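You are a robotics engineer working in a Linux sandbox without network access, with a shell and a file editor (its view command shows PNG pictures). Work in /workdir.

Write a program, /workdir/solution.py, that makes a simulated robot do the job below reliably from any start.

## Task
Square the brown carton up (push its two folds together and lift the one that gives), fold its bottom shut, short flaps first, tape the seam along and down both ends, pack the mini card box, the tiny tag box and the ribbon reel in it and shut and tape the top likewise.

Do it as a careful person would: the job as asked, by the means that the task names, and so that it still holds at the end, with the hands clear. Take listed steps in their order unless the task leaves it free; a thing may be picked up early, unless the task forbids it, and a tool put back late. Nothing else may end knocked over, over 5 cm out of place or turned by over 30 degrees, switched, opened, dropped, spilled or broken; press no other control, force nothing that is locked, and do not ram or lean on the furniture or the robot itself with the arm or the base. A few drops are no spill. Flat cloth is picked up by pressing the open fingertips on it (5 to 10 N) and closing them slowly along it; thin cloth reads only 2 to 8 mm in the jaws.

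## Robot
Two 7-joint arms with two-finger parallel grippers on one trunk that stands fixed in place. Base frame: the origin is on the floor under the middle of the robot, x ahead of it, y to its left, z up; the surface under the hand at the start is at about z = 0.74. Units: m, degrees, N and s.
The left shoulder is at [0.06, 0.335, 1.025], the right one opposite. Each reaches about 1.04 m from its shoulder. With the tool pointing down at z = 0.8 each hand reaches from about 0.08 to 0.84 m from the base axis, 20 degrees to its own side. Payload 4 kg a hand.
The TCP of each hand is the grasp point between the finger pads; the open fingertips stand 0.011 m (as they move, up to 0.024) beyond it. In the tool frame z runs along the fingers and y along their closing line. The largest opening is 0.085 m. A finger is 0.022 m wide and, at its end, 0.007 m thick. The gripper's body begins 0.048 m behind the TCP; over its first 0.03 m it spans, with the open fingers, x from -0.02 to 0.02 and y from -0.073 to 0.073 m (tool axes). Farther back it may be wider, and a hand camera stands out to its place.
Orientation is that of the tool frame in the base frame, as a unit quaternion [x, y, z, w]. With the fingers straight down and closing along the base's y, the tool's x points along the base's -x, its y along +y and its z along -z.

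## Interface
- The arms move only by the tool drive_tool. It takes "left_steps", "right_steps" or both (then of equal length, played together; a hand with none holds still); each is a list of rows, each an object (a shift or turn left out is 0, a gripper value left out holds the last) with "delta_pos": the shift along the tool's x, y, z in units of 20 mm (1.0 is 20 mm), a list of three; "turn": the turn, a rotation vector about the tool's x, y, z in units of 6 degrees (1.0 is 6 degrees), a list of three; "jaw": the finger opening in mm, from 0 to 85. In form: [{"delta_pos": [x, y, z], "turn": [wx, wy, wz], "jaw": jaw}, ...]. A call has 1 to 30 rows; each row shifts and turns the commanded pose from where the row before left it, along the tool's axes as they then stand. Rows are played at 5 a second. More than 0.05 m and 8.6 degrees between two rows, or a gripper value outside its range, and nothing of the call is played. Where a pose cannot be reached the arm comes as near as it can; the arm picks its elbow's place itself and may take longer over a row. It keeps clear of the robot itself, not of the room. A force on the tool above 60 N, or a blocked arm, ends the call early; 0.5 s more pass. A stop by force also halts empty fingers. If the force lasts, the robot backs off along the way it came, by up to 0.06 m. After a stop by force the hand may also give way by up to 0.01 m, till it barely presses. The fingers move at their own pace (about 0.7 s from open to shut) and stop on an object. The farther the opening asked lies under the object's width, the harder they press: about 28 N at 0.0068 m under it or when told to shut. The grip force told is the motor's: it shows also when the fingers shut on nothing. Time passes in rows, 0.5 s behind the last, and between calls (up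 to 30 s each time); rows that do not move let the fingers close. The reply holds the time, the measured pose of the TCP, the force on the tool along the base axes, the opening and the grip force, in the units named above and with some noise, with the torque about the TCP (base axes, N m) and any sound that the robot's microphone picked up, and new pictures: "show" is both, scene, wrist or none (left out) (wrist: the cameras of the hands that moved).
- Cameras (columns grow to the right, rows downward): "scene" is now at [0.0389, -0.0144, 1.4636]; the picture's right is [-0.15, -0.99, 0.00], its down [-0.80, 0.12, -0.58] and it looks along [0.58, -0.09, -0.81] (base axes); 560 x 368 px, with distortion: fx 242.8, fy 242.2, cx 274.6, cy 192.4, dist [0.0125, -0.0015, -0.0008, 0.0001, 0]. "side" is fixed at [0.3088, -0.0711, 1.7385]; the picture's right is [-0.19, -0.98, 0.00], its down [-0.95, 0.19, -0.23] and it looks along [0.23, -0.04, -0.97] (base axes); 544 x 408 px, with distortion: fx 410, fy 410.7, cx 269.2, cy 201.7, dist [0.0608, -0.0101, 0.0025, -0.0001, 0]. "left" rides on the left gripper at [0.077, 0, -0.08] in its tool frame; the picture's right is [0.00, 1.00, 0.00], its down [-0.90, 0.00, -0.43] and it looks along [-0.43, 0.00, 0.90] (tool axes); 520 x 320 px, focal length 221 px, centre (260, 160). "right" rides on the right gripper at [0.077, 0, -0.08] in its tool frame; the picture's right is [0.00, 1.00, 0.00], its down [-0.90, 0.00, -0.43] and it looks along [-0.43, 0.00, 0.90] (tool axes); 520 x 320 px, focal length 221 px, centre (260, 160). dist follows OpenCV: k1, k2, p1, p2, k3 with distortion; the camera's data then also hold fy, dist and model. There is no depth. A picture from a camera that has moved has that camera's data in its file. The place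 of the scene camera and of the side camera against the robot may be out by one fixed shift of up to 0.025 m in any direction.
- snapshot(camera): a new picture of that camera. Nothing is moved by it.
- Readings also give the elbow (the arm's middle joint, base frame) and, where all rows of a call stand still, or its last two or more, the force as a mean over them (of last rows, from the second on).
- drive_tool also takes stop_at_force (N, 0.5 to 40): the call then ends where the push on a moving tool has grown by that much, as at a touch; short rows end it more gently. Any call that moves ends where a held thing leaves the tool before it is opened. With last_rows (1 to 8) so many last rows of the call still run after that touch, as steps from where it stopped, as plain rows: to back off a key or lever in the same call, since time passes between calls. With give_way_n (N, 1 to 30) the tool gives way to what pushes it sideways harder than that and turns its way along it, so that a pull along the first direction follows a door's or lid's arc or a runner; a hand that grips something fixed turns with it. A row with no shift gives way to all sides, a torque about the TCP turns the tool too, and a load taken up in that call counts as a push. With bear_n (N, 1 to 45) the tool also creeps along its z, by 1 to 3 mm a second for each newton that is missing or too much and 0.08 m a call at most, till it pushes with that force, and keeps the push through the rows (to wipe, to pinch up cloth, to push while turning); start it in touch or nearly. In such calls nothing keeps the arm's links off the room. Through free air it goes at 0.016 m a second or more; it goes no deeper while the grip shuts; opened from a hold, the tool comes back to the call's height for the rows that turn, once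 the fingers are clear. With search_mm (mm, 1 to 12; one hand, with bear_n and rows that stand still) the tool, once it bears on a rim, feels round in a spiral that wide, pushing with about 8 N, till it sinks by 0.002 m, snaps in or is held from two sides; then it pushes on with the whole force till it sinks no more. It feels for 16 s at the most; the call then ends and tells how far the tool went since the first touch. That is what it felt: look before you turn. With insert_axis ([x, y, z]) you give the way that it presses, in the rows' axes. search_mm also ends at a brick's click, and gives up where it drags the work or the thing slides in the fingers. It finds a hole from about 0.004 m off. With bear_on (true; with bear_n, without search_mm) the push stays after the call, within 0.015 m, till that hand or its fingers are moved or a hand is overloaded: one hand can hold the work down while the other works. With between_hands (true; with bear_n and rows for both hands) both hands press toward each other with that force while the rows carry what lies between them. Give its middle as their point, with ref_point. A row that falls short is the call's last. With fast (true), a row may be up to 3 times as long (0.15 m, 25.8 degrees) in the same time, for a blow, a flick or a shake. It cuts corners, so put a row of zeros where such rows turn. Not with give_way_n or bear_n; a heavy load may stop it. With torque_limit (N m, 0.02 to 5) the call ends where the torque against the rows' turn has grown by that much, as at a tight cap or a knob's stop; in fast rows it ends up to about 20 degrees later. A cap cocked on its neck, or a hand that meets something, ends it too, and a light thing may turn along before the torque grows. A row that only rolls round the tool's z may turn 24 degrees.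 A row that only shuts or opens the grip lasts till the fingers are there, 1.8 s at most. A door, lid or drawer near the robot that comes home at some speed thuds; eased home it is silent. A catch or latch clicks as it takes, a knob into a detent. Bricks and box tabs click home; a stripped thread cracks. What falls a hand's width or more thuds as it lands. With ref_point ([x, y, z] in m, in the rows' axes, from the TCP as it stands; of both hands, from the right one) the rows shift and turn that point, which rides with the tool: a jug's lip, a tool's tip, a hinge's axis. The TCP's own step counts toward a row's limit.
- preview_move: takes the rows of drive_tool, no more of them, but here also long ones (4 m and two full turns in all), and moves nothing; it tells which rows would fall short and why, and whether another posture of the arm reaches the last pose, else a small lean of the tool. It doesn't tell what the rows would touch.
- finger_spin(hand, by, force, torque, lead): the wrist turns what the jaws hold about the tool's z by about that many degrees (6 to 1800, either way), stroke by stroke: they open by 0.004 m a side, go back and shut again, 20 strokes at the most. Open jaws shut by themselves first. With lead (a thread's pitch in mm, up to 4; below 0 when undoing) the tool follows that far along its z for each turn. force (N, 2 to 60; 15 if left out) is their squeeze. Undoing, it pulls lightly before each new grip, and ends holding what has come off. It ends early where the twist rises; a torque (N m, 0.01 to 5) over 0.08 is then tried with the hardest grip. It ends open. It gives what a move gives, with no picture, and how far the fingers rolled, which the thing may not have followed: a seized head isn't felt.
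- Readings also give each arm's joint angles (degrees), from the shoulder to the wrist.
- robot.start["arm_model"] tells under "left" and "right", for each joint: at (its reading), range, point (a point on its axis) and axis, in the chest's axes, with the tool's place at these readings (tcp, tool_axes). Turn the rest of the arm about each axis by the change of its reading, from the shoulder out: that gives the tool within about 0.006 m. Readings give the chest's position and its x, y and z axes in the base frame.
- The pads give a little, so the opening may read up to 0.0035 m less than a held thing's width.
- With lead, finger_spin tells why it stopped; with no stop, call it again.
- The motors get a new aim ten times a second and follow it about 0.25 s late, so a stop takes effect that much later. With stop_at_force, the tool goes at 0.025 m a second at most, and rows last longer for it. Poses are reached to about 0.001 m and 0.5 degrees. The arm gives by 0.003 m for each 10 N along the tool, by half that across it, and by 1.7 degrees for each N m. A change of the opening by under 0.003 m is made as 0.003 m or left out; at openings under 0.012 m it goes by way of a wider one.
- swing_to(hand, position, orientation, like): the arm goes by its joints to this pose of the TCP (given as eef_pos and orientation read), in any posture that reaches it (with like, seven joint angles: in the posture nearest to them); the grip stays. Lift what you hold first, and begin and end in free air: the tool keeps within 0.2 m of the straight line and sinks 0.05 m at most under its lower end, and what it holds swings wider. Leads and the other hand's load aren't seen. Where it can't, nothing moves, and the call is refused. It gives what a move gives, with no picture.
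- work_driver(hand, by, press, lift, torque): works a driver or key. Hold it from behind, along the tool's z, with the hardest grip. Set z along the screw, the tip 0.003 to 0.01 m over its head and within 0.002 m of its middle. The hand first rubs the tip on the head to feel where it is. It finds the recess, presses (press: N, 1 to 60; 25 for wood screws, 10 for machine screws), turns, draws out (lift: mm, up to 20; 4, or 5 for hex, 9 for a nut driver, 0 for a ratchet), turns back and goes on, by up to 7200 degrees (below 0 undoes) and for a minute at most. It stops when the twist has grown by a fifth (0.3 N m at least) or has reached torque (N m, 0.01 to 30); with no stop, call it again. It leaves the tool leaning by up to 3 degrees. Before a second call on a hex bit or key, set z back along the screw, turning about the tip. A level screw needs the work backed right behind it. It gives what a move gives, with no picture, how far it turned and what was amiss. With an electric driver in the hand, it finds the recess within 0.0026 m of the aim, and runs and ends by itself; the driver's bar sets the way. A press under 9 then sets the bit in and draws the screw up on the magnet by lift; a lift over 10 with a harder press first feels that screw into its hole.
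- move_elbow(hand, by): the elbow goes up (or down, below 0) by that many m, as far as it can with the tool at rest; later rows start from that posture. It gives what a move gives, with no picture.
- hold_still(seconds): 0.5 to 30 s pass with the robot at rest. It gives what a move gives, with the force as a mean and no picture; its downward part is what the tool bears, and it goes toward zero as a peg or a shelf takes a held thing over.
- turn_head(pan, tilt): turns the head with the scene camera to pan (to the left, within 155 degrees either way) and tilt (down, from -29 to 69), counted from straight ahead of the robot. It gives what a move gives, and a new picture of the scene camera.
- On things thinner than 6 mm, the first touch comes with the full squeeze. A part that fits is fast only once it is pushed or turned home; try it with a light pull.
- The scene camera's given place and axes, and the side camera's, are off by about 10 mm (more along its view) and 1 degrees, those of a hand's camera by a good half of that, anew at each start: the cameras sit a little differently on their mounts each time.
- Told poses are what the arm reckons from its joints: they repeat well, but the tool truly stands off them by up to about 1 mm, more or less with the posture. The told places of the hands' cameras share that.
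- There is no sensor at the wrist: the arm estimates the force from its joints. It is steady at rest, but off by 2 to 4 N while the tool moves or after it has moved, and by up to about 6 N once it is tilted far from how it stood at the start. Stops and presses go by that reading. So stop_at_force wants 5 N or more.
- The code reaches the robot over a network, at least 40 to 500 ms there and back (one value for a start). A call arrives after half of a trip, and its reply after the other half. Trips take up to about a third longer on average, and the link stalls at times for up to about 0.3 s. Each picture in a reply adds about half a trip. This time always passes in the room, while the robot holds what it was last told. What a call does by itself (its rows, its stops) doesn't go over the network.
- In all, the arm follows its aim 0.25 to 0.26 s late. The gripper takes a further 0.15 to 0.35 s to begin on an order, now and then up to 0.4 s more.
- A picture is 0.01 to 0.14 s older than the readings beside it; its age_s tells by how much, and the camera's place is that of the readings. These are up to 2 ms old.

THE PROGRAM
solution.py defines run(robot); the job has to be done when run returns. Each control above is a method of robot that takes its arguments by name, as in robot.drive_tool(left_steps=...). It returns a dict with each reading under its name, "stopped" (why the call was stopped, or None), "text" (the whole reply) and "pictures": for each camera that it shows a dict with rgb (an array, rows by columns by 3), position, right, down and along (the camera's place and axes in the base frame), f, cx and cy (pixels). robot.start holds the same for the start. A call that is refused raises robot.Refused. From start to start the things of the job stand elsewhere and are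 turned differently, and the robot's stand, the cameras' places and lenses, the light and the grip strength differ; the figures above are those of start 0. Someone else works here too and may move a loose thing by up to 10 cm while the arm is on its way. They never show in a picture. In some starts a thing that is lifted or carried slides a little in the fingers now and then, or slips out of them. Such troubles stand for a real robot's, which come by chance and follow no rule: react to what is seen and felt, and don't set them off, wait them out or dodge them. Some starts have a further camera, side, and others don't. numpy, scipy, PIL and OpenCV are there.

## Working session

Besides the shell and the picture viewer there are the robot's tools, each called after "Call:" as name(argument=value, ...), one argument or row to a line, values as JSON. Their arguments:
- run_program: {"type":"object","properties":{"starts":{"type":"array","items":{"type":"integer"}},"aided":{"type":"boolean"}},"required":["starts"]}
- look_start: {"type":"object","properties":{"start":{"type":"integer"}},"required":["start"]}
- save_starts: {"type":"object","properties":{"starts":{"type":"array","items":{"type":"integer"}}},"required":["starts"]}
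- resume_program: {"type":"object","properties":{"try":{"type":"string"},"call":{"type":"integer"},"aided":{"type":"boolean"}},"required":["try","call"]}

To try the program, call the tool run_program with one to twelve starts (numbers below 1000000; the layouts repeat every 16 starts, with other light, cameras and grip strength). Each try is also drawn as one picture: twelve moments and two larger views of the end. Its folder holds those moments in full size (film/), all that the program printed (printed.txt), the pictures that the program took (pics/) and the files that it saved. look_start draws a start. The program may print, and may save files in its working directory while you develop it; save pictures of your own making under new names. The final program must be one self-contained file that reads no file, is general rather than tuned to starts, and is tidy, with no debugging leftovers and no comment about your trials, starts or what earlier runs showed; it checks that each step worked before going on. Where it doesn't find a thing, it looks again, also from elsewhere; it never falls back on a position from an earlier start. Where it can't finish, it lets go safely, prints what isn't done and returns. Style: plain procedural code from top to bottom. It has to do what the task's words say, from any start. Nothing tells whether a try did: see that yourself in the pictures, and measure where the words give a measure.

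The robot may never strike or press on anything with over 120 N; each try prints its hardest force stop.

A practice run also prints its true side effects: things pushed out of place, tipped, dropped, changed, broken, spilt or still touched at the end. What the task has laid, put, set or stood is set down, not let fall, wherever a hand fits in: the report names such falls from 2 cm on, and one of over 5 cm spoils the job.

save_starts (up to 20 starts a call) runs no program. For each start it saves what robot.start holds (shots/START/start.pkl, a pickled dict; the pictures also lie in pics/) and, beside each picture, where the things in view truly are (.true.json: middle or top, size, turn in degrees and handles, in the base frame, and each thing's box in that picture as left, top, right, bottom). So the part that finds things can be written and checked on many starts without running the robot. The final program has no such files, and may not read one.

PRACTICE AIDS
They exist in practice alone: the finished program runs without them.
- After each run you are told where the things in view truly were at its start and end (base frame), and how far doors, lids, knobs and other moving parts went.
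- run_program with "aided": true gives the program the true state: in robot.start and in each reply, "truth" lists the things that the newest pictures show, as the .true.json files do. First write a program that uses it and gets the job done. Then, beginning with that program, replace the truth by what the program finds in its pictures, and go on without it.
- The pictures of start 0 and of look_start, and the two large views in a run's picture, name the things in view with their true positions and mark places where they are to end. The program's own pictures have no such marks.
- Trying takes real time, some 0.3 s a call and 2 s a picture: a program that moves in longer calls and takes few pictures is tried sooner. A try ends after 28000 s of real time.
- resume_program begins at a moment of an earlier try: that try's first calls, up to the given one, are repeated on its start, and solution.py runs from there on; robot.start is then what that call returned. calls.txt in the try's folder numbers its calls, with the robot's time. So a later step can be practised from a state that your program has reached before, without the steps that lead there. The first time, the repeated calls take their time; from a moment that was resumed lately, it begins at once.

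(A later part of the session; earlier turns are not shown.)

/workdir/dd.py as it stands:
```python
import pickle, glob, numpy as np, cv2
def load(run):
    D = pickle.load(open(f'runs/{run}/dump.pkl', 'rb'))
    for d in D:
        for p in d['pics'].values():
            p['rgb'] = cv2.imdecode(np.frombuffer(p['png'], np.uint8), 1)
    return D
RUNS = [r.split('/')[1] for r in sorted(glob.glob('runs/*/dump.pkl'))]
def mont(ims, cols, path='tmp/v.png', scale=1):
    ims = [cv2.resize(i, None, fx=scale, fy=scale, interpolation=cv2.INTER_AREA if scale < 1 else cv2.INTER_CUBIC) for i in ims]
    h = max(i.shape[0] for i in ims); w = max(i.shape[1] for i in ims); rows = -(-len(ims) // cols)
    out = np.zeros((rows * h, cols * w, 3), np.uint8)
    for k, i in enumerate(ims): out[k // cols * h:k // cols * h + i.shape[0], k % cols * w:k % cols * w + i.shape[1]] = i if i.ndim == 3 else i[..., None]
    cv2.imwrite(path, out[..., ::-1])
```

```bash
cd /workdir && sed -n 331,600p p3_job.py; cat p2_stub.py
```

```text
def holds_gun():
    return 17 < gap("right") < 30


def check_gun():
    if not holds_gun():
        raise Trouble("the gun isn't in the fingers")


def gun_rising(grasp):
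    """The way along which the gun turns in the fingers, by its weight, while its nose stays on the table."""
    return [shifted(grasp[:2], 0.203 * (sin(droop) * UP + (1 - cos(droop)) * grasp[1][:, 0])) for droop in (11, 22, 34)]


def take_gun():
    """Takes the gun by its handle and lets it sink to a slant in the fingers, where they hold it best against twist."""
    grasp = gun_grasp(find_gun())
    state.setdefault("gun home", grasp)
    rising = gun_rising(grasp)
    away = [shifted(rising[-1], 0.15 * UP), gun_rest(80), gun_rest()]
    reach("right", [(*shifted(grasp, 0.07 * UP), 50), grasp, *rising, *away])
    if move("right", grasp, step=0.008, feel=10):
        raise Trouble("the fingers met something over the gun's handle")
    set_jaws("right", 19)
    wait(0.5)
    move("right", *rising, step=0.008)
    set_jaws("right", 0)
    wait(0.5)
    check_gun()
    move("right", *away, step=0.03, turn=6)
    check_gun()


def put_gun_back():
    grasp = state["gun home"]
    rising = gun_rising(grasp)
    move("right", gun_rest(), gun_rest(80), shifted(rising[-1], 0.15 * UP), shifted(rising[-1], 0.04 * UP), step=0.03, turn=6)
    move("right", *rising[::-1], shifted(grasp, 0.002 * UP), step=0.008)
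    set_jaws("right", 50)
    move("right", shifted(grasp, 0.12 * UP))


def lay_tape(box):
    """Rolls the tape up the far end, along the seam and down the near end, and cuts it there.

    x runs along the seam from its middle toward the robot, z up from the rim; both tell the roller's axle.
    """
    def gun_pose(x, z, tilt):
        rim, along, _ = box_frame(box)
        axes = gun_axes(box["yaw"], tilt)
        return rim + x * along + (z + 0.0025) * UP + axes @ held["tcp"], axes @ held["tool"]

    def press(x, z, tilt, inward, depth, force, stiffness):
        """Presses the roller from free air on a face, and returns the depth that gives the force."""
        rim, along, _ = box_frame(box)
        settle("right")
        unloaded = wrench("right")
        for attempt in range(3):
            move("right", gun_pose(x + depth * inward[0], z + depth * inward[1], tilt), step=0.004)
            felt = push_at("right", rim + x * along + z * UP, -inward[0] * along - inward[1] * UP, unloaded)
            print('>> press', inward, depth, felt)
            if abs(felt - force) < 0.15 * force or attempt == 2:
                return depth
            depth += np.clip(0.7 * (force - felt) / stiffness, -0.003, 0.004)

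    def hold(z):
        rim, along, _ = box_frame(box)
        back = heading(box["yaw"] - 35)
        return touching(rim + 0.07 * along + (CARD + z) * UP, UP, hand_axes(-back, back, 24), 56)

    def pin(z, aside):
        rim, along, across = box_frame(box)
        return touching(rim - 0.062 * along - aside * across + (CARD + z) * UP, UP, hand_axes(-along, -across, 45))

    wall = LENGTH / 2 + CARD
    off_wall, top = wall + ROLLER_RADIUS, ROLLER_RADIUS - 0.005
    beside = shifted(hold(0.06), -0.15 * heading(box["yaw"] + 90))
    reach("left", [hold(0.09), hold(0), beside, pin(0.05, 0.1), pin(0, 0)])
    move("left", hold(0.05), step=0.008)
    move("left", hold(-0.011), step=0.008)
    box = find_box({**box, "flaps": (90, 90, 90, 90)}, stay=True)
    held = gun_in_hand()

    move("right", gun_pose(-0.11, 0.06, -18), gun_pose(-0.124, 0.02, -12), gun_pose(-0.122, -0.058, 2), step=0.025)
    far = press(-off_wall, -0.058, 2, (1, 0), 0.018, 5.8, 300) - off_wall
    move("right", gun_pose(far, -0.005, -6), gun_pose(far, 0.015, -9), gun_pose(0.008 - wall, top, -10), step=0.004, turn=3)
    move("right", gun_pose(0, top, 0), step=0.008)

    move("left", hold(0.03), beside, pin(0.05, 0.1), pin(0.015, 0.053), step=0.03, turn=6)
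    move("left", pin(-0.012, 0.053), step=0.006)
    look_at_far_end(box)
    move("right", gun_pose(0, top, 0), gun_pose(wall - 0.002, top, 0), step=0.008)
    move("left", pin(0.01, 0.053), pin(0.01, 0), pin(-0.014, 0), step=0.008)

    move("right", gun_pose(wall + 0.004, 0.012, 0), gun_pose(wall + 0.012, 0.014, -20), gun_pose(wall + 0.016, 0.012, -57),
         step=0.008, turn=5)
    held = gun_in_hand()
    move("right", gun_pose(off_wall + 0.007, -0.004, -57), step=0.006)
    near = off_wall - press(off_wall, -0.004, -57, (-1, 0), 0.011, 6.5, 580)
    move("right", gun_pose(near, -0.06, -57), step=0.004)
    for tilt in (-48, -40, -33):
        blade = gun_axes(box["yaw"], tilt) @ (GUN_ROLLER - GUN_BLADE) @ heading(box["yaw"])
        move("right", gun_pose(near + 0.002 + max(0, blade - ROLLER_RADIUS), -0.06, tilt), step=0.006, turn=3)
        if "snap" in state["readings"]["text"]:
            break
    move("right", gun_pose(0.145, -0.06, max(tilt, -40)), step=0.006)
    move("right", gun_pose(0.15, 0.05, -25), gun_rest(), step=0.025, turn=6)
    move("left", pin(0.03, 0), pin(0.10, 0.10))
    return box


# ---------------------------------------------------------------- packing

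def grasp_for(name, item):
    """The best grasp of a thing across its width, or None where the arm can't take it as it lies."""
    _, width, height = ITEMS[name]

    def grasp(azimuth):
        axes = hand_axes(heading(azimuth), -heading(azimuth), GRASP_LEAN)
        return at_height(item["centre"], TABLE + grasp_height(name)) - 0.004 * heading(azimuth), axes, 1000 * width + 24

    def worth(azimuth):
        pose = grasp(azimuth)
        room = clearance(pose[0], azimuth + 90, pose[2] / 2000 + 0.008, 0.012, loose_things(but=name))
        comfort = best_posture("left", [shifted(pose, 0.06 * UP), pose])[0]
        return min(comfort, 24) - 100 * (comfort < 2) - 2000 * lack(room, 0.005)

    turns = range(0, 360, 45) if name == "ribbon reel" else (0, 180)
    best, azimuth = max((worth(item["yaw"] + turn), item["yaw"] + turn) for turn in turns)
    return grasp(azimuth) if best > -50 else None


def grasp_height(name):
    return max(ITEMS[name][2] - 0.002, 0.027)


def draw_nearer(name, item):
    """Hooks the fingertips behind a thing that lies too far off and draws it over the table."""
    inward = unit(at_height(vec(0.2, 0.25, 0) - item["centre"], 0))
    behind = np.hypot(*ITEMS[name][:2]) / 2 + 0.02

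    def pose(drawn, lift):
        tip = at_height(item["centre"], TABLE + 0.008 + lift) + (drawn - behind) * inward
        return touching(tip, UP, hand_axes(-inward, inward, 30), 22)

    reach("left", [pose(0, 0.06), pose(0, 0), pose(0.13, 0)])
    move("left", pose(0, 0), step=0.008, feel=10)
    move("left", pose(0.13, 0), pose(0.12, 0.01), pose(0.11, 0.07), step=0.008)
    return {**item, "centre": item["centre"] + 0.10 * inward}


def pick_up(name):
    """Takes a thing from the table; it is looked at once more from just above, in case it has been moved."""
    item = find_item(name)
    for _ in range(5):
        grasp = grasp_for(name, item)
        if grasp is None:
            draw_nearer(name, item)
            item = find_item(name)
            continue
        reach("left", [shifted(grasp, 0.05 * UP), grasp])
        planned, item = item, find_item(name, stay=True)
        if (np.linalg.norm(item["centre"] - planned["centre"]) < 0.005
                and (name == "ribbon reel" or abs(wrapped(item["yaw"] - planned["yaw"], 180)) < 5)):
            break
    else:
        raise Trouble(f"the {name} can't be taken where it lies")
    if move("left", shifted(grasp, item["centre"] - planned["centre"]), step=0.008, feel=10):
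        move("left", shifted(grasp, 0.06 * UP))
        raise Trouble(f"the fingers met something over the {name}")
    set_jaws("left", 1000 * ITEMS[name][1] - 5)
    wait(0.5)
    move("left", shifted(aimed("left"), 0.05 * UP), step=0.015)
    check_held(name)


def check_held(name):
    if abs(gap("left") - 1000 * ITEMS[name][1] + 1.5) > 3:
        raise Trouble(f"the {name} isn't in the fingers")


def pack(name, box, end):
    """Picks a thing up and sets it down in the carton: at its near end (1), its far end (-1) or the middle (0)."""
    width = ITEMS[name][1]

    def inside(z, x=1.0):
        rim, along, across = box_frame(box)
        tilt = 25 * abs(end)
        axes = about(across, -end * 25) @ hand_axes(across, -across, GRASP_LEAN)
        floor = TABLE + 2 * CARD + grasp_height(name) * cos(tilt) + width / 2 * sin(tilt)
        return at_height(rim + end * x * (0.0705 - width / 2) * along + 0.005 * across, floor + z), axes

    pick_up(name)
    reach("left", [inside(0.22, 0.7), inside(0)])
    check_held(name)
    box = find_box(box, stay=True)
    move("left", inside(0.15, 0.7))
    move("left", inside(0.06, 0.7), inside(0.03), inside(0.002), step=0.008, feel=8)
    low = aimed("left")
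    if low[0][2] > inside(0.036)[0][2]:
        move("left", inside(0.2, 0.7), step=0.02)
        raise Trouble(f"the {name} met something on its way into the carton")
    set_jaws("left", 1000 * width + (14 if end else 8))
    wait(0.5)
    move("left", shifted(low, -0.035 * low[1][:, 2]), step=0.008)
    move("left", inside(0.08, 0.6), inside(0.2, 0.6), step=0.02)
    return box


def make_room(box):
    """Opens the fingers between the two boxes, which slides them to the ends of the carton."""
    rim, _, across = box_frame(box)

    def pose(z, opening):
        return at_height(rim + 0.005 * across, TABLE + 0.046 + z), hand_axes(across, -across, GRASP_LEAN), opening

    reach("left", [pose(0.19, 15), pose(0, 15)])
    move("left", pose(0.05, 15), step=0.02)
    if not move("left", pose(0, 15), step=0.008, feel=8):
        move("left", *[pose(0, opening) for opening in (30, 45, 55, 63)])
        set_jaws("left", 40)
    move("left", pose(0.19, 40), step=0.025)
    return box


# ---------------------------------------------------------------- the job

def shut_and_tape(box):
    if out_of_place(box):
        box = find_box(put_in_place(box))
    box = find_box(fold_short_flaps(box))
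    box = find_box(fold_long_flaps(box))
    take_gun()
    box = lay_tape(find_box(box))
    put_gun_back()
    look_at_tape(box)
    return find_box(box)


def run(robot):
    state.update(robot=robot, readings=dict(robot.start))
    load_arms(robot.start)
    state["aim"] = {hand: measured(hand) for hand in HANDS}
    flat = survey()
    middle, yaw = squaring_place(flat)
    if np.linalg.norm(middle - flat["centre"]) > 0.005 or abs(wrapped(yaw - flat["yaw"])) > 3:
        slide_flat(flat, middle, yaw)
        flat = find_box({**flat, "centre": middle, "yaw": yaw})
    box = find_box(square_up(flat))
    box = find_box(stand_up(box))
    box = find_box(turn_lengthwise(box))
    box = shut_and_tape(box)
    box = find_box(turn_over(box))
    box = find_box(spread_long_flaps(box))
    for name, end in zip(ITEMS, (-1, 1, 0)):
        if end == 0:
            make_room(box)
        box = find_box(pack(name, box, end))
    shut_and_tape(box)
    for hand in HANDS:
        park(hand)


def rim_height(box):
    return TABLE + HEIGHT + (FLAP + 0.0005 if box["stand"] == "inverted" else 0.0025)


def table_room(point):
    l = state['leaflet']; x, y, _ = (point - l['centre']) @ yawed(l['yaw'])
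    d = np.array([abs(x) - .21, -.0965 - y])
    return np.linalg.norm(np.maximum(d, 0)) + min(d.max(), 0)


def gun_discs(gun):
    spots = ((-0.14, -0.017, 0.016), (-0.10, -0.017, 0.02), (-0.06, -0.017, 0.02), (0.037, 0.0075, 0.058), (0.10, -0.03, 0.025), (0.14, -0.05, 0.016))
    return [(*(gun["centre"] + yawed(gun["yaw"]) @ vec(x, y, 0))[:2], radius) for x, y, radius in spots]


def item_discs(name, item):
    length, width, _ = ITEMS[name]
    radius = width / 2 * (1 if name == "ribbon reel" else 1.2)
    return [(*(item["centre"] + side * (length - width) / 2 * heading(item["yaw"]))[:2], radius) for side in (-1, 1)]


def box_viewpoint(box):
    height = {"lying": 0.07 * sin(box["angle"]), "inverted": 0.125, "upright": 0.08}[box["stand"]]
    axes = hand_axes(heading(-75), heading(105), 36)
    return at_height(box["centre"], TABLE + height) - 0.27 * axes[:, 2], axes, 85
```

```bash
cd /workdir && cat v1.py v2.py v3.py vdev.py
```

```text
# ---------------------------------------------------------------- pictures

def look(*cameras):
    return [prepared(camera, state["robot"].snapshot(camera=camera)["pictures"][camera]) for camera in cameras]


def prepared(camera, picture, masked=True):
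    """A view: the picture without its distortion, where the robot doesn't hide it, and its lines by direction."""
    lens = np.array([[picture["f"], 0, picture["cx"]], [0, picture.get("fy", picture["f"]), picture["cy"]], [0, 0, 1]])
    rgb = np.asarray(picture["rgb"], np.uint8)
    maps = cv2.initUndistortRectifyMap(lens, vec(*picture.get("dist", (0,) * 5)), None, lens, rgb.shape[1::-1], cv2.CV_32F)
    view = {"camera": camera, "rgb": cv2.remap(rgb, *maps, cv2.INTER_CUBIC, borderMode=cv2.BORDER_REPLICATE),
            "lens": lens, "position": vec(*picture["position"]),
            "axes": Rotation.from_matrix(np.array([picture[name] for name in ("right", "down", "along")]).T).as_matrix()}
    hidden = np.pad(np.zeros(rgb.shape[:2], np.uint8)[2:-2, 2:-2], 2, constant_values=1)
    position, axes = camera_pose(view)
    for centre, radius in robot_balls() if masked else ():
        if (centre - position) @ axes[:, 2] > radius + 0.01:
            rim = centre + radius * np.array([axes @ heading(angle) for angle in range(0, 360, 30)])
            cv2.fillConvexPoly(hidden, project(view, rim).clip(-2000, 2000).round().astype(np.int32), 1)
    view["open"] = cv2.dilate(hidden, np.ones((3, 3))) == 0
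    view["lines"], view["crests"] = (maps * view["open"] for maps in line_maps(view["rgb"]))
    return view


def robot_balls():
    """Balls (centre, radius) that cover both arms and hands."""
    balls = []
    for hand in HANDS:
        (tcp, axes), half = measured(hand), gap(hand) / 2000
        reach_out = tip_length(gap(hand))
        rods = [((0, 0, -0.085), (0, 0, -0.15), 0.042), ((0, 0, -0.15), (0, 0, -0.31), 0.05),
                ((0.085, 0, -0.11), (-0.04, 0, -0.11), 0.028)]
        for side in (-1, 1):
            pad, knuckle = side * (half + 0.006), side * (0.5 * half + 0.034)
            rods += [((0, pad, reach_out - 0.008), (0, pad, reach_out - 0.04), 0.013),
                     ((0, pad, reach_out - 0.045), (0, knuckle, -0.06), 0.018), ((0, knuckle, -0.06), (0, 0, -0.09), 0.022)]
        rods = [(tcp + axes @ a, tcp + axes @ b, radius) for a, b, radius in rods]
        joints = forward(hand, reading(hand, "joint angles"))[2]
        rods += [(joints[1], joints[3], 0.06), (joints[3], joints[5], 0.056)]
        for a, b, radius in rods:
            balls += [(centre, radius) for centre in np.linspace(a, b, 2 + int(2 * np.linalg.norm(b - a) / radius))]
    return balls


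def line_maps(rgb):
    """For each of DIRECTIONS normals: how clearly a step or a thin line runs through each pixel (0 to 1), and how
    much better than by chance an edge laid there meets the crest of one."""
    shades = np.log(rgb.astype(np.float32) + 12) @ np.float32([[0.33, 1.2, 0.5], [0.33, -1.2, 0.5], [0.33, 0, -1.0]])
    y, x = np.mgrid[-8:9, -8:9]
    energies, peaks = [], []
    for angle in np.arange(DIRECTIONS) * 180 / DIRECTIONS:
        across, along = (x * cos(angle) + y * sin(angle)) / 1.1, (y * cos(angle) - x * sin(angle)) / 3.0
        bell = np.exp(-(across ** 2 + along ** 2) / 2)
        bell /= bell.sum()
        ridge = bell * (across ** 2 - (bell * across ** 2).sum())
        step, line = (cv2.filter2D(shades, -1, kernel) for kernel in (bell * across, 0.75 * ridge))
        energies.append(np.sqrt((step ** 2 + line ** 2).sum(axis=2)))
        peaks.append(energies[-1] >= cv2.dilate(energies[-1], np.uint8((abs(across) < 2.1) & (abs(along) < 0.19))))
    energies = np.array(energies)
    lines = energies / (energies + 0.02 + 2 * np.median(energies))
    crests = [cv2.GaussianBlur(cv2.dilate(crest, np.ones((3, 3))), (0, 0), 1)
              for crest in lines * peaks * (energies > 0.75 * energies.max(axis=0))]
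    return lines, np.array([crest - cv2.GaussianBlur(crest, (0, 0), 8) for crest in crests])


def camera_pose(view, mounts=None):
    """Where a camera truly is: the error of its mount is a shift and a turn about the fingers' place in its view."""
    mount = {**state["mounts"], **(mounts or {})}[view["camera"]]
    pivot, axes = vec(0, 0.038, 0.098), view["axes"] @ Rotation.from_rotvec(mount[3:]).as_matrix()
    return view["position"] + view["axes"] @ (mount[:3] + pivot) - axes @ pivot, axes


def project(view, points, mounts=None):
    position, axes = camera_pose(view, mounts)
    local = (points - position) @ axes
    return local[..., :2] / np.maximum(local[..., 2:], 0.005) * view["lens"].diagonal()[:2] + view["lens"][:2, 2]


def unproject(view, pixels, z):
    """The points at a height that some pixels show."""
    position, axes = camera_pose(view)
    flat = (np.asarray(pixels) - view["lens"][:2, 2]) / view["lens"].diagonal()[:2]
    rays = flat @ axes[:, :2].T + axes[:, 2]
    return position + rays * (z - position[2]) / np.minimum(rays[..., 2:], -0.05)


def pixel_index(view, pixels):
    """Rows and columns of the nearest pixels; those outside the picture fall on its border."""
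    height, width = view["open"].shape
    return (pixels[..., 1] + 0.5).clip(0, height - 1).astype(int), (pixels[..., 0] + 0.5).clip(0, width - 1).astype(int)


# ---------------------------------------------------------------- shapes
# A shape is a list of convex prisms, each an array of its two end faces' corners.

def prism(outline, thickness):
    return np.array([outline, outline + thickness])


def block(low, high):
    outline = np.array([(low[0], low[1], 0), (high[0], low[1], 0), (high[0], high[1], 0), (low[0], high[1], 0)])
    return prism(outline + low[2] * UP, (high[2] - low[2]) * UP)


def drum(centre, radius, low, high):
    return prism(at_height(centre, low) + radius * np.array([heading(angle) for angle in range(0, 360, 15)]), (high - low) * UP)


def placed(shape, position, axes):
    return [part @ axes.T + position for part in shape]


def carton_pose(box):
    """The middle of the walls, and axes with z toward the flaps that are being worked on."""
    if box["stand"] == "lying":
        return (at_height(box["centre"], TABLE + CARD + WIDTH / 2 * sin(box["angle"])), yawed(box["yaw"]) @ about((1, 0, 0), 90))
    return at_height(box["centre"], rim_height(box) - HEIGHT / 2), yawed(box["yaw"])


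def carton_shape(box):
    """The four walls, and the upper and lower flaps; these come in the order near, far, left, right."""
    long, short = vec(LENGTH, 0, 0), WIDTH * heading(box["angle"])
    lower = 90 if box["stand"] == "upright" else 0
    shape = []
    for middle, side, sunk, folded in zip((long / 2, -long / 2, -short / 2, short / 2), (short, -short, long, -long),
                                          (CARD, CARD, 0, 0), box.get("flaps", (0, 0, 0, 0))):
        outward, top = np.cross(unit(side), UP), (HEIGHT / 2 - sunk) * UP
        shape.append(prism(middle + np.array([-side / 2 - top, side / 2 - top, side / 2 + top, top - side / 2]), CARD * outward))
        half = side / 2 - SLOT * unit(side)
        for up, angle in ((UP, folded), (-UP, lower)):
            tip = FLAP * (up * cos(angle) - outward * sin(angle))
            shape.append(prism(middle + top * up[2] + np.array([-half, half, half + tip, tip - half]),
                               CARD * (outward * cos(angle) + up * sin(angle))))
    return placed(shape, *carton_pose(box))


def faces_of(part):
    """The outward normals of a prism's sides and of its two ends, and a point of each."""
    sides = np.cross(np.roll(part[0], -1, axis=0) - part[0], part[1, 0] - part[0, 0])
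    end = np.cross(part[0, 1] - part[0, 0], part[0, 2] - part[0, 1])
    normals, points = np.vstack([sides, end, end]), np.vstack([part[0], part[:, 0]])
    outward = np.sign(((points - part.mean(axis=(0, 1))) * normals).sum(axis=1))
    return normals * (outward / np.linalg.norm(normals, axis=1))[:, None], points


def in_sight(shape, points, eye):
    """Which of the points no prism hides from the eye."""
    seen = np.ones(len(points), bool)
    for part in shape:
        normals, on_face = faces_of(part)
        height = ((eye - on_face) * normals).sum(axis=1) + 0.0003
        descent = (eye - points) @ normals.T
        crossing = height / np.where(descent == 0, 1e-9, descent)
        seen &= np.where(descent > 0, crossing, 0).max(axis=1) >= np.where(descent > 0, 1, crossing).min(axis=1).clip(max=1)
    return seen


def visible_edges(shape, view, spacing=5):
    """Points on the edges that a view shows, some pixels apart: each edge's two corners and the share between them.

    Of a sheet of card only the outline counts.
    """
    eye, ends, first = camera_pose(view)[0], [], 0
    for part in shape:
        count = part.shape[1]
        normals, on_face = faces_of(part)
        facing = ((eye - on_face) * normals).sum(axis=1) > 0
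        thick = np.linalg.norm(part[1, 0] - part[0, 0]) > 1.1 * CARD
        for i in range(count):
            following = (i + 1) % count
            edges = ((i, following, count), (count + i, count + following, count + 1), (following, count + following, following))
            ends += [(first + a, first + b) for a, b, face in edges
                     if facing[i] != facing[face] or (thick and facing[i] and normals[i] @ normals[face] < 0.9)]
        first += 2 * count
    corners, ends = corners_of(shape), np.array(ends)
    lengths = np.linalg.norm(np.diff(project(view, corners)[ends], axis=1)[:, 0], axis=1).clip(max=600)
    marks = np.arange(spacing / 2, lengths.sum(), spacing)
    edge = np.searchsorted(lengths.cumsum(), marks)
    ends, shares = ends[edge], 1 - (lengths.cumsum()[edge] - marks) / lengths[edge]
    seen = in_sight(shape, on_edges(corners, ends, shares), eye)
    return ends[seen], shares[seen]


def corners_of(shape):
    return np.vstack([part.reshape(-1, 3) for part in shape])


def on_edges(corners, ends, shares):
    return corners[..., ends[:, 0], :] * (1 - shares[:, None]) + corners[..., ends[:, 1], :] * shares[:, None]


def edge_pixels(view, corners, ends, shares, mounts=None):
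    """Where points on edges lie in a picture, the edges' normals there, and the line maps that go with these."""
    pixels = project(view, on_edges(corners, ends, shares), mounts)
    run = project(view, on_edges(corners, ends, shares + 0.02), mounts) - pixels
    angle = np.arctan2(run[..., 0], -run[..., 1])
    return pixels, np.stack([np.cos(angle), np.sin(angle)], -1), np.round(angle / np.pi * DIRECTIONS).astype(int) % DIRECTIONS


# ---------------------------------------------------------------- fitting shapes to pictures

def evidence(shape, views, mounts=None):
    """The sum of line strengths along a shape's visible edges, and at how many points they were taken."""
    total, count = 0.0, 0
    for view in views:
        pixels, _, directions = edge_pixels(view, corners_of(shape), *visible_edges(shape, view), mounts)
        index = pixel_index(view, pixels)
        total, count = total + view["crests"][(directions, *index)].sum(), count + view["open"][index].sum()
    return total, count


def search(shape_of, guess, views, reach_around, yaws, keep=3):
    """The places on a grid round a guess at which a shape's edges meet the most lines."""
    steps = np.arange(-round(reach_around / 0.004), round(reach_around / 0.004) + 1) * 0.004
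    shifts = np.array([(x, y, 0) for x in steps for y in steps])
    scores = np.zeros((len(yaws), len(shifts)))
    for score, yaw in zip(scores, yaws):
        shape = shape_of({**guess, "yaw": yaw})
        for view in views:
            ends, shares = visible_edges(shape, view)
            stride = 1 + len(ends) // 130
            ends, shares = ends[::stride], shares[::stride]
            directions = edge_pixels(view, corners_of(shape), ends, shares)[2]
            pixels = project(view, on_edges(corners_of(shape), ends, shares) + shifts[:, None])
            score += stride * view["crests"][(directions, *pixel_index(view, pixels))].sum(axis=1)
    found = []
    for _ in range(keep):
        turn, place = np.unravel_index(scores.argmax(), scores.shape)
        found.append({**guess, "centre": guess["centre"] + shifts[place], "yaw": yaws[turn], "score": scores[turn, place]})
        scores[np.ix_(np.abs(wrapped(np.array(yaws) - yaws[turn])) < 8, np.abs(shifts - shifts[place]).max(axis=1) < 0.014)] = -9
    return found


def nearest_lines(view, pixels, normals, directions, spread):
    """How far along the normals the best line near each pixel lies, and how much it counts."""
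    offsets = np.arange(-2 * spread - 1, 2 * spread + 1.1, 0.5)
    height, width = view["open"].shape
    probes = (pixels[:, None] + offsets[:, None] * normals[:, None]).clip(0, (width - 1, height - 1)).astype(np.float32)
    strength = cv2.remap(view["lines"].reshape(-1, width), probes[..., 0],
                         probes[..., 1] + np.float32(height * directions[:, None]), cv2.INTER_LINEAR)
    before, here, after = strength[:, :-2], strength[:, 1:-1], strength[:, 2:]
    peaks = here ** 2 * (here > before) * (here >= after) * np.exp(-(offsets[1:-1] / spread) ** 2 / 2)
    best = (np.arange(len(pixels)), peaks.argmax(axis=1))
    fraction = (before - after)[best] / np.minimum((before - 2 * here + after)[best], -1e-6) / 2
    return offsets[1:-1][best[1]] + 0.5 * fraction.clip(-1, 1), peaks[best] * view["open"][pixel_index(view, pixels)]


def fit(shape_of, guess, leeway, views, spreads=(4, 3, 2, 1.5, 1.5)):
    """Draws a shape's edges onto the lines of the views, by the entries that leeway names and within about that much.

    An entry named after a camera is the error of its mount.
    """
    sizes = [np.size(guess[name]) for name in leeway]
    scales = np.hstack([np.resize(leeway[name], size) for name, size in zip(leeway, sizes)])

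    def changed(change):
        parts = np.split(change * scales, np.cumsum(sizes)[:-1])
        return {**guess, **{name: guess[name] + part.reshape(np.shape(guess[name])) for name, part in zip(leeway, parts)}}

    change, nudges = np.zeros(len(scales)), 0.01 * np.eye(len(scales))
    for spread in spreads:
        thing, others = changed(change), [changed(change + nudge) for nudge in nudges]
        shape, other_corners = shape_of(thing), [corners_of(shape_of(other)) for other in others]
        matrix, pull = np.eye(len(scales)), -change
        for view in views:
            edges = visible_edges(shape, view)
            if len(edges[0]) == 0:
                continue
            pixels, normals, directions = edge_pixels(view, corners_of(shape), *edges, thing)
            offsets, weights = nearest_lines(view, pixels, normals, directions, spread)
            slopes = np.array([((project(view, on_edges(corners, *edges), other) - pixels) * normals).sum(axis=1)
                               for corners, other in zip(other_corners, others)]) / 0.01
            matrix += (slopes * weights) @ slopes.T
            pull += 1.3 * (slopes * weights) @ offsets
        change += np.linalg.solve(matrix, pull)
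    return changed(change)


# ---------------------------------------------------------------- finding the carton

def best_of(shape_of, things, views):
    """The thing whose edges the views bear out best; an edge where they show none counts against it."""
    return max(things, key=lambda thing: np.dot(evidence(shape_of(thing), views), (1, -0.1)))


def locate_box(guess, views, reach_around=0.112, turn=36):
    """The carton as the views show it, near a guess; its support tells how well they bear that out."""
    leeway = {"centre": (0.005, 0.005, 0), "yaw": 3, "angle": 0.1 if guess["angle"] < 8 else 2}
    if guess["stand"] != "lying":
        leeway["flaps"] = 3
    starts = [guess] + search(carton_shape, guess, views, reach_around, guess["yaw"] + np.arange(-turn, turn + 1, 4))
    box = best_of(carton_shape, [fit(carton_shape, start, leeway, views, (4, 3, 2)) for start in starts], views)
    for flap in (2, 3, 0, 1) if "flaps" in leeway else ():
        if flap < 2 and max(box['flaps'][2:]) > 25:
            break
        others = [{**box, "flaps": np.where(np.arange(4) == flap, angle, box["flaps"])} for angle in range(-45, 106, 5)]
        box = best_of(carton_shape, [box] + others, views)
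    box = fit(carton_shape, box, leeway, views, (3, 2, 1.5, 1.5))
    total, count = evidence(carton_shape(box), views)
    return {**box, "support": total / (count + 30)}
# offline harness for the vision code
import sys, pickle, json, time
import numpy as np
np.set_printoptions(precision=4, suppress=True, linewidth=200)
from dd import load, RUNS, mont
exec(open('p1_move.py').read()); DIRECTIONS=12; SLOT=0.003
exec(open('p2_stub.py').read()); exec(open('p3_job.py').read()); exec(open('devarm.py').read())
for f in ('v1.py','v2.py','v3.py'):
    try: src=open(f).read()
    except FileNotFoundError: continue
    exec(compile(src,f,'exec'))
load_arms(ARM0)
def reset(): state['mounts']={c:np.zeros(6) for c in ('left','right','scene','side')}
reset()
_post={}
def views_of(d, cams=None, **kw):
    r={}
    for h,(p,R,g) in d['hands'].items():
        q=d.get('joints',{}).get(h)
        if q is None:
            k=(h,tuple(p.round(2)),tuple(R.round(1).ravel()))
            if k not in _post:
                f=postures(h,(p,R)); _post[k]=max(f,key=lambda q:q[5]>0) if f else vec(*ARM0['arm_model'][h]['at'])
            q=_post[k]
        r.update({h+'_eef_pos':p,h+'_orientation':Rotation.from_matrix(R).as_quat(),h+'_finger_gap':g/1000,h+'_joint angles':q})
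    state['readings']=r
    return [prepared(c,p,**kw) for c,p in d['pics'].items() if cams is None or c in cams]
def overlay(view, shapes, scale=2, crop=None, mask=True, mounts=None):
    im=view['rgb'].copy()
    if mask: im[~view['open']]=(im[~view['open']]*.6+(0,0,90)).astype(np.uint8)
    im=cv2.resize(im,None,fx=scale,fy=scale,interpolation=cv2.INTER_CUBIC); allp=[]
    for shape,col in zip(shapes,((0,255,0),(255,0,255),(0,255,255))):
        p=edge_pixels(view,corners_of(shape),*visible_edges(shape,view,4),mounts)[0]; allp.append(p)
        for x,y in (p+.5)*scale-.5:
            if abs(x)<5e3 and abs(y)<5e3: cv2.circle(im,(int(x*4),int(y*4)),3,col,-1,cv2.LINE_AA,2)
    if crop=='auto':
        p=np.vstack(allp); lo=(p.min(0)-12).clip(0); hi=p.max(0)+12; crop=(*lo,*hi)
    if crop is not None: l,t,r,b=[int(c*scale) for c in crop]; im=im[t:b,l:r]
    return im
def tthing(d,n): t=d['truth'][n]; return {'centre':at_height(t['centre'],0),'yaw':t['yaw']}
def tflat(d):
    c=tthing(d,'brown carton'); return {'stand':'lying','centre':c['centre']+.0675*heading(c['yaw']),'yaw':c['yaw'],'angle':2.0}
def tflaps(d,b):
    key='bottom flap' if b['stand']=='inverted' else 'top flap'; F=[t for n,t in d['truth'].items() if key in n]
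    out=[]
    for a,r in((0,.095),(180,.095),(-90,.0675),(90,.0675)):
        p=b['centre']+r*heading(b['yaw']+a); t=min(F,key=lambda t:np.linalg.norm((t['pivot']-p)[:2]))
        out.append(t['now'])
    return np.array(out)
def start_of(r): return r[4:]
MOUNTS=pickle.load(open('tmp/mounts.pkl','rb'))
def use(r): state['mounts']={**state['mounts'],**MOUNTS[r[4:]]}
def clean(b): return {k:b[k] for k in('stand','centre','yaw','angle','flaps') if k in b}
def shot(s):
    st=pickle.load(open(f'shots/{s}/start.pkl','rb')); T={}
    for c in ('left','right','side','scene'):
        try: T.update({t['name']:t for t in json.load(open(f'shots/{s}/pics/000_{c}.true.json'))['things']})
        except FileNotFoundError: pass
    return {'tag':'start','pics':st['pictures'],'truth':T,'joints':{h:vec(*st[h+'_joint angles']) for h in HANDS},
      'hands':{h:(vec(*st[h+'_eef_pos']),Rotation.from_quat(st[h+'_orientation']).as_matrix(),85.3) for h in HANDS}}
SHOTS=list(range(16))+list(range(200,220))
SURVEYS=['030_start0','030_start10','030_start12']+['038_start%d'%s for s in(101,102,103,104,105,110,115)]+['043_start106']
def survey_dump(s): return shot(s) if isinstance(s,int) else [d for d in load(s) if d['tag']=='survey'][0]
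```

```bash
cd /workdir && cat devtruth.py devlog.py devstage.py st.py dry.py mk.sh dd.py dv.py; cat t2.py t4.py t5.py
```

```text
# ================= dev: truth instead of vision
def shoot(*cams):
    return {c: note(state['robot'].snapshot(camera=c))['pictures'][c] for c in cams}
def survey():
    for h in HANDS: park(h)
    note(state['robot'].turn_head(pan=-12, tilt=54))
    dump('survey', shoot('scene'))
    flat = true_box({'yaw': -90}); print('>> flat', flat, things_line())
    for h in HANDS:
        for a in (-120, 0, 120):
            reach(h, [viewpoint(h, at_height(flat['centre'], TABLE), .29, a)]); dump('calib', shoot(h))
        park(h)
    state['leaflet'] = true_thing('carton leaflet') if 'carton leaflet' in TRUTH else {'centre': vec(.88, -.15, 0), 'yaw': -90}
    return find_box(flat)
def find_box(box, stay=False):
    if not stay:
        if not holds_gun(): park('right')
        reach('left', [box_viewpoint(box)])
    pics = shoot('scene', 'left'); t = true_box(box); dump('box', pics, expect=box, true=t, stay=stay, where=_where())
    dev_discs()
    print('>> #%d t%.0f box' % (state['calls'], state['readings']['time']), t['stand'], t['centre'][:2].round(3), 'z%.3f y%.0f a%.1f' % (t['z'], t['yaw'], t['angle']), 'd', ((t['centre'] - box['centre'])[:2] * 1000).round(), '%.0f' % (t['yaw'] - box['yaw']), true_flaps())
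    if t['stand'] != box['stand']: raise Trouble('stand')
    return t
def find_gun():
    g = true_thing('red tape gun'); reach('right', [viewpoint('right', at_height(g['centre'], TABLE + .03), .2)]); dump('gun', shoot('right'))
    print('>> gun', TRUTH['red tape gun']['centre'], TRUTH['red tape gun']['yaw']); return true_thing('red tape gun')
def find_item(n, stay=False):
    i = true_thing(n)
    if not stay: reach('left', [viewpoint('left', at_height(i['centre'], TABLE + .03), .15)])
    dump('item', shoot('left'), name=n)
    print('>> item', things_line()); return true_thing(n)
def gun_in_hand():
    pics = shoot('right'); h = true_held(); dump('held', pics, true=h)
    print('>> #%d held' % state['calls'], (h['tcp'] + GUN_ROLLER).round(4), 'rot', h['rot'].round(1), 'roller', h['roller'].round(3)); return h
def look_at_tape(box): pass
HELD = False
def look_at_far_end(box): dump('far', shoot('left'), true=true_box(box))


# ================= dev: logging
import sys, pickle, time, traceback
np.set_printoptions(precision=4, suppress=True, linewidth=200)
_log = open('log.txt', 'w'); TRUTH = {}; DUMP = []
def print(*a):
    _log.write(' '.join(str(x) for x in a) + '\n'); _log.flush()
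def _where():
    f = sys._getframe(2); names = []
    while f:
        if f.f_code.co_name in globals() and f.f_code.co_name not in ('go', 'move', 'move_both', 'run', '_run', 'shut_and_tape', 'note', 'attempt'): names.append('%s:%d' % (f.f_code.co_name, f.f_lineno))
        f = f.f_back
    return '.'.join(n.split(':')[0] for n in names[:0:-1]) + '.' + (names[0] if names else '')
_note = note
def note(reply):
    for t in reply.get('truth') or []: TRUTH[t['name']] = t
    state['calls'] = state.get('calls', 0) + 1
    return _note(reply)
_go = go
def go(ways, **kw):
    try: return _go(ways, **kw)
    finally:
        r = state['readings']
        for h, w in ways.items():
            p, R = measured(h)
            print(' #%d t%.0f' % (state['calls'], r['time']), _where(), h[0], p.round(3), 'e', ((p - w[-1][0]) * 1000).round().astype(int), '%.1f' % angle_between(R, w[-1][1]), 'F', reading(h, 'force').round().astype(int), 'T', reading(h, 'ft_torque').round(1), 'g%.1f' % gap(h), 'q', reading(h, 'joint angles').round().astype(int))
        if r['stopped']: print('>> STOPPED', r['stopped'])
        for l in r['text'].split('\n'):
            if 'short' in l or 'sound' in l or 'heard' in l: print('>> TEXT', l[:300])
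_swing = swing
def swing(hand, pose, posture):
    _swing(hand, pose, posture); print(' #%d swing' % state['calls'], _where(), hand, posture.round(), reading(hand, 'joint angles').round())
def dump(tag, pics, **extra):
    DUMP.append({'tag': tag, 'call': state['calls'], 'pics': {c: {**{k: v for k, v in p.items() if k != 'rgb'}, 'png': cv2.imencode('.png', np.asarray(p['rgb']))[1].tobytes()} for c, p in pics.items()},
        'truth': dict(TRUTH), 'hands': {h: (*measured(h), gap(h)) for h in HANDS}, **extra})
    if len(DUMP) % 8 == 0: pickle.dump(DUMP, open('dump.pkl', 'wb'))
def true_box(box):
    c = dict(TRUTH['brown carton']); i = TRUTH['brown carton inside']
    if box.get('stand', 'lying') == 'lying' and abs(i['top'][2] - .811) < .002:
        c.update(yaw=i['yaw'], centre=vec(*i['top']) + .04 * heading(i['yaw'] + 90) - .069 * UP)
    X = heading(c['yaw']); Y = np.cross(UP, X)
    d = vec(*TRUTH['brown carton inside']['top']) - c['centre']
    roll = wrapped(np.degrees(np.arctan2(d @ UP, d @ Y) - np.arctan2(0.069, -0.04)))
    for t in state['readings'].get('truth') or []:
        if t['name'][13:] in ('left wall', 'right wall'): state['th'] = t['now']
        if t['name'][13:] == 'back wall': state['th'] = 180 - t['now']
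    th = state.get('th', 2)
    centre = c['centre'] + yawed(c['yaw']) @ about((1, 0, 0), roll) @ vec(0.0675 * cos(th), 0, 0.00175 + 0.0675 * sin(th))
    stand = 'lying' if abs(roll) < 45 else 'inverted' if -135 < roll < 0 else 'upright' if 0 < roll < 135 else 'back'
    yaw = c['yaw'] if stand == 'lying' else box['yaw'] + wrapped(c['yaw'] - box['yaw'], 180)
    return {**box, 'stand': stand, 'centre': at_height(centre, 0), 'yaw': yaw, 'angle': 180 - th if stand == 'upright' else th, 'z': centre[2], 'roll': roll}
def true_flaps():
    return ' '.join('%s=%.0f' % (''.join(w[0] for w in n.split()[2:4]), t['now']) for n, t in sorted(TRUTH.items()) if 'flap' in n and abs(t['now']) > 1.5)
def true_thing(n):
    t = TRUTH[n]; return {'centre': at_height(t['centre'], 0), 'yaw': t['yaw']}
def true_held():
    from scipy.optimize import least_squares
    g = TRUTH['red tape gun']; p, R = measured('right')
    c = vec(*g['centre']); hd = vec(*g['handles'][0]); R0 = R @ (yawed(180) @ DOWN).T
    def res(x):
        G = R0 @ Rotation.from_rotvec(x).as_matrix()
        return np.r_[(G @ vec(-0.0928, -0.017, 0) - (hd - c)) / 0.0005, (np.degrees(np.arccos(G[2, 2])) - g['tilt']) / 0.4, x[0] / 0.03, x[2] / 0.03,
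            wrapped(np.degrees(np.arctan2(G[1, 0], G[0, 0])) - g['yaw']) / 0.4 * np.hypot(G[0, 0], G[1, 0])]
    s = least_squares(res, np.zeros(3)); G = R0 @ Rotation.from_rotvec(s.x).as_matrix()
    return {'droop': np.degrees(s.x[1]), 'tcp': G.T @ (p - c) - GUN_ROLLER, 'tool': G.T @ R, 'rot': np.degrees(s.x), 'roller': c + G @ GUN_ROLLER}
def things_line():
    return ' | '.join('%s %s y%.0f t%.0f' % (n.split()[1], TRUTH[n]['centre'], TRUTH[n]['yaw'], TRUTH[n].get('tilt', 0)) for n in (*ITEMS, 'red tape gun') if n in TRUTH)
_run = run
def run(robot):
    for t in robot.start.get('truth') or []: TRUTH[t['name']] = t
    t0 = time.time()
    try: _run(robot)
    except Exception: print('>> ERROR', traceback.format_exc())
    print('>> END real %.0f s' % (time.time() - t0), things_line(), true_flaps()); pickle.dump(DUMP, open('dump.pkl', 'wb'))
def dev_discs():
    state['discs'] = {n: item_discs(n, true_thing(n)) for n in ITEMS if n in TRUTH}
    if 'red tape gun' in TRUTH: state['discs']['gun'] = gun_discs(true_thing('red tape gun'))

def _run(robot):
    state.update(robot=robot, readings=dict(robot.start), calls=CALL0)
    load_arms(robot.start if 'arm_model' in robot.start else ARM0)
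    state["aim"] = {hand: measured(hand) for hand in HANDS}
    shoot('scene', 'right', 'left')
    state['leaflet'] = true_thing('carton leaflet') if 'carton leaflet' in TRUTH else {'centre': vec(.88, -.15, 0), 'yaw': -90}
    dev_discs()
    stage()
CALL0 = 298
_wait = wait
def wait(s):
    if s >= 20:
        _wait(s); shoot('scene', 'left'); print('>> hold', true_flaps(), reading('left', 'force').round(), reading('right', 'force').round())
    else: _wait(s)
_move = move
def move(hand, *way, **kw):
    if hand == 'right' and kw.get('step') == .004 and holds_gun() and abs(way[0][0][2] - aimed(hand)[0][2]) > .04:
        a = aimed(hand)
        for i in range(1, 9):
            _move(hand, between(a, way[0], i / 8), **kw)
    return _move(hand, *way, **kw)
def stage():
    global pick_up, DEEP, FAR; DEEP = 146
    box = true_box({'stand': 'upright', 'yaw': 204, 'flaps': (0, 0, -25, -25)})
    state['place'] = vec(.497, -.203, 0), 204
    real = pick_up; pick_up = lambda n: None
    pack('tiny tag box', box, 1); pick_up = real
    make_room(box); box = find_box(box)
    box = find_box(pack('ribbon reel', box, 0)); print('>>', things_line())
    for FAR in (131, 134, 137, 141):
        box = find_box({**fold_short_flaps(box), 'flaps': (75, 75, -22, -26)})
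        try: box = find_box(fold_long_flaps(box)); break
        except Trouble as e: print('>>', FAR, e); box = find_box(box)
    else: return
    take_gun(); box = lay_tape(find_box(box)); put_gun_back(); park('right')
    rim, along, across = box_frame(true_box(box))
    for end in (1, -1):
        axes = hand_axes(end * along, end * along, 22)
        try: reach('left', [(rim + end * .14 * along + .02 * UP - .02 * axes[:, 2] + .04 * UP, axes, 85)]); dump('tab', shoot('left'))
        except Trouble as e: print('>>', e)
# dry run of solution.py against a kinematic mock with the start's pictures and truth: catches plain errors
import sys, os, pickle, json, numpy as np
src=open('mock.py').read(); pre=src[:src.index('def thing(n)')].replace("exec(open('p1_move.py').read()); exec(open('p2_stub.py').read()); exec(open('p3_job.py').read());","os.chdir('tmp'); exec(open('../solution.py').read()); os.chdir('..');")
exec(pre); INFO=[]; sys.argv=sys.argv[:1]
st=pickle.load(open('shots/0/start.pkl','rb')); st['truth']=list(layout(0).values())
Robot.snapshot=lambda s,camera:{'pictures':st['pictures'],'truth':st['truth'],'text':'','stopped':None}
Robot.turn_head=lambda s,**k:{**s.reply(),'pictures':st['pictures']}
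os.chdir('tmp'); run(Robot(st)); os.system('tail -5 log.txt | cut -c1-200')
#!/bin/bash
# usage: mk.sh file...  -> concatenates into solution.py
cat "$@" > /workdir/solution.py
import pickle, glob, numpy as np, cv2
def load(run):
    D = pickle.load(open(f'runs/{run}/dump.pkl', 'rb'))
    for d in D:
        for p in d['pics'].values():
            p['rgb'] = cv2.imdecode(np.frombuffer(p['png'], np.uint8), 1)
    return D
RUNS = [r.split('/')[1] for r in sorted(glob.glob('runs/*/dump.pkl'))]
def mont(ims, cols, path='tmp/v.png', scale=1):
    ims = [cv2.resize(i, None, fx=scale, fy=scale, interpolation=cv2.INTER_AREA if scale < 1 else cv2.INTER_CUBIC) for i in ims]
    h = max(i.shape[0] for i in ims); w = max(i.shape[1] for i in ims); rows = -(-len(ims) // cols)
    out = np.zeros((rows * h, cols * w, 3), np.uint8)
    for k, i in enumerate(ims): out[k // cols * h:k // cols * h + i.shape[0], k % cols * w:k % cols * w + i.shape[1]] = i if i.ndim == 3 else i[..., None]
    cv2.imwrite(path, out[..., ::-1])
import sys, pickle, cv2, numpy as np
def load(run):
    D = pickle.load(open(f'runs/{run}/dump.pkl', 'rb'))
    for d in D:
        for p in d['pics'].values(): p['rgb'] = cv2.imdecode(np.frombuffer(p['png'], np.uint8), 1)
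    return D
def sheet(imgs, cols, out, scale=1):
    imgs = [cv2.resize(i, None, fx=scale, fy=scale, interpolation=cv2.INTER_CUBIC if scale > 1 else cv2.INTER_AREA) for i in imgs]
    h = max(i.shape[0] for i in imgs); w = max(i.shape[1] for i in imgs)
    M = np.zeros((h * -(-len(imgs) // cols), w * cols, 3), np.uint8)
    for k, i in enumerate(imgs): M[k // cols * h:k // cols * h + i.shape[0], k % cols * w:k % cols * w + i.shape[1]] = i
    cv2.imwrite(out, M[..., ::-1])
if __name__ == '__main__':
    D = load(sys.argv[1])
    if len(sys.argv) == 2: print(' '.join('%d:%s#%d%s' % (i, d['tag'], d['call'], ''.join(c[0] for c in d['pics'])) for i, d in enumerate(D)))
    else:
        imgs = []
        for a in sys.argv[4:]:
            a, _, crop = a.partition('@'); c = {'s': 'scene', 'l': 'left', 'r': 'right'}[a[-1]]; i = D[int(a[:-1])]['pics'][c]['rgb'].copy()
            if crop: l, t, r, b = map(int, crop.split(',')); i = i[t:b, l:r].copy()
            cv2.putText(i, a, (3, 12), 0, .4, (255, 255, 0)); imgs.append(i)
        sheet(imgs, int(sys.argv[2]), 'tmp/v.png', float(sys.argv[3]))
exec(open('vdev.py').read())
GEO=vec(.0056,-.0264,.0063,.007,.011)
def padshape(p,R,g,geo):
    th,z0,z1,x1,z2=geo
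    o=np.array([(-.011,0,z0),(.011,0,z0),(.011,0,z1),(x1,0,z2),(-x1,0,z2),(-.011,0,z1)])
    return placed([prism(o+(0,s*g/2000,0),vec(0,s*th,0)) for s in(-1,1)],p,R)
SM=(.015,.015,.02,.02,.02,.02)
def calib(D,geo=GEO,use=(0,1,2),freegeo=False):
    reset(); s=[d for d in D if d['tag']=='survey'][0]; t=tflat(s); C=[d for d in D if d['tag']=='calib']; C=[C[i+k] for k in(0,3) for i in use]
    vs=views_of(s,('scene',))+[views_of(d)[0] for d in C]; us=[views_of(d,masked=False)[0] for d in C]; G=[]
    f=dict(t,centre=t['centre']+(.003,-.003,0)); n=len(use)
    g=search(carton_shape,t,vs[:1],.04,[t['yaw']],1)[0]; state['mounts']['scene']=np.r_[vs[0]['axes'].T@(t['centre']-g['centre']),0,0,0]
    def carton(f,lee,spreads):
        f=fit(carton_shape,{**f,**state['mounts']},{'centre':(.02,.02,0),'yaw':5,'left':lee,'right':lee,'scene':SM},vs,spreads)
        state['mounts']={c:f.pop(c) for c in state['mounts']}; return f
    f=carton(f,(.002,.002,.003,.002,.002,0),(6,5,4,3,2,1.5)); FIRST.append((dict(state['mounts']),f))
    for rnd in (0,1):
        for k,h in enumerate(HANDS):
            u=us[k*n]; hand=C[k*n]['hands'][h]; u0=[dict(x,position=u['position'],axes=u['axes']) for x in us[k*n:k*n+n]]
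            r=fit(lambda t:padshape(*hand,t['geo']),{'geo':geo,h:state['mounts'][h]},{h:(.002,.002,.002,0,0,.002)},u0,((6,5,4,3,2,1.5),(2,1.5))[rnd]); state['mounts'][h]=r[h]
            if freegeo and rnd: G.append(fit(lambda t:padshape(*hand,t['geo']),r,{'geo':(.001,.001,.001,.001,0),h:(.004,.004,.006,0,0,.01)},u0,(2,1.5,1.5))['geo'])
        f=carton(f,(0,0,0,.005,.005,0),(2,1.5,1.5))
    return vs,t,f,G
IMS=[]; FIRST=[]
if __name__=='__main__':
  M={}; out=[]; GG=[]; DD=[]
  for r in RUNS:
    if r[:3] not in('030','038') and r!='043_start106': continue
    D=load(r); vs,t,f,G=calib(D,freegeo=True); m=state['mounts']; GG+=G
    print(r,'err mm',((f['centre']-t['centre'])[:2]*1000).round(1),'%.2f'%(f['yaw']-t['yaw']),*[' %s %s %s'%(c[0],(m[c][:3]*1000).round(1),np.degrees(m[c][3:]).round(2)) for c in('left','right','scene')],flush=True)
    DD+=[(FIRST[-1][0][c]-m[c])*((1000,)*3+(57.3,)*3) for c in HANDS]; M[r[4:]]=dict(m); out+=[np.r_[m[c][:3]*1000,np.degrees(m[c][3:])] for c in HANDS]
  print(np.mean(out,0).round(2),np.std(out,0).round(2)); print(np.mean(GG,0)*1000,np.std(GG,0)*1000)
  pickle.dump(M,open('tmp/mounts.pkl','wb')); print('first-final',np.mean(DD,0).round(2),np.std(DD,0).round(2))
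exec(open('vdev.py').read())
from multiprocessing import Pool
cv2.setNumThreads(1)
def one(s):
    reset(); d=survey_dump(s); v=views_of(d,('scene',)); t=tflat(d); t0=time.time()
    C=search(carton_shape,{'stand':'lying','centre':vec(.5,-.15,0),'yaw':0,'angle':2.},v,.24,np.arange(-180,180,4),5)
    return '%s %.0fs '%(str(s)[-3:],time.time()-t0)+' '.join('%.0f(%.0f,%.0f)'%(c['score'],np.linalg.norm(c['centre']-t['centre'])*1000,wrapped(c['yaw']-t['yaw'])) for c in C)
for s in Pool(2).imap(one,SHOTS+SURVEYS): print(s,flush=True)
exec(open('vdev.py').read())
line_maps=lambda rgb:(np.zeros((1,1,1)),)*2
X,Y=np.meshgrid(np.arange(.35,.7,.005),np.arange(-.6,.1,.005),indexing='ij'); P=np.dstack([X,Y,0*X+TABLE]).reshape(-1,3)
def feat(v):
    L=np.log(cv2.GaussianBlur(v['rgb'].astype(np.float32),(0,0),.8)+4); return np.dstack([L.mean(2),L[...,0]-L[...,1],L[...,1]-L[...,2]])
def ref(vs):
    F=np.vstack([feat(v)[i][v['open'][i]] for v in vs for i in [pixel_index(v,project(v,P))]]); b=F[:,0]
    return np.median(F[(b>np.percentile(b,55))&(b<np.percentile(b,90))],0)
S={}
for r in SURVEYS:
    D=load(r); use(r); T=survey_dump(r); V={}
    for d in D:
        if d['tag'] in('survey','calib'):
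            for v in views_of(d,('scene','left','right')): V.setdefault(v['camera'],[]).append(v)
    def spots(n,pts): t=tthing(T,n); return np.array([t['centre']+yawed(t['yaw'])@vec(x,y,0)+(TABLE+z)*UP for x,y,z in pts])
    ring=lambda c,r,z:[(c[0]+r*cos(a),c[1]+r*sin(a),z) for a in range(0,360,20)]
    G={'carton':spots('brown carton',[(x,y,.01) for x in(-.05,0,.1,.2) for y in(-.08,0,.08)]),
       'card':spots('mini card box',[(x,y,.032) for x in(-.035,-.02,.02,.035) for y in(-.018,.018)]),'tag':spots('tiny tag box',[(x,y,.028) for x in(-.028,-.02,.02,.028) for y in(-.016,.016)]),
       'label':spots('ribbon reel',ring((0,0),.012,.026)),'flange':spots('ribbon reel',ring((0,0),.0225,.026)),
       'hub':spots('red tape gun',ring((.037,.0075),.024,.056)),'roll':spots('red tape gun',ring((.037,.0075),.046,.054)),'handle':spots('red tape gun',[(x,-.017,.045) for x in(-.14,-.12,-.1,-.08,-.06)])}
    for c,vs in V.items():
        w=ref(vs); S.setdefault(('table',c=='scene'),[]).append(w)
        for v in vs:
            F=feat(v)-w
            for n,p in G.items():
                i=pixel_index(v,project(v,p))
                if v['open'][i].all(): S.setdefault((n,c=='scene'),[]).append(np.median(F[i],0))
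for k in sorted(S): a=np.array(S[k]); print(k,len(a),' '.join('[%.2f %.2f %.2f]'%tuple(np.percentile(a[:,i],(0,50,100))) for i in range(3)))
```

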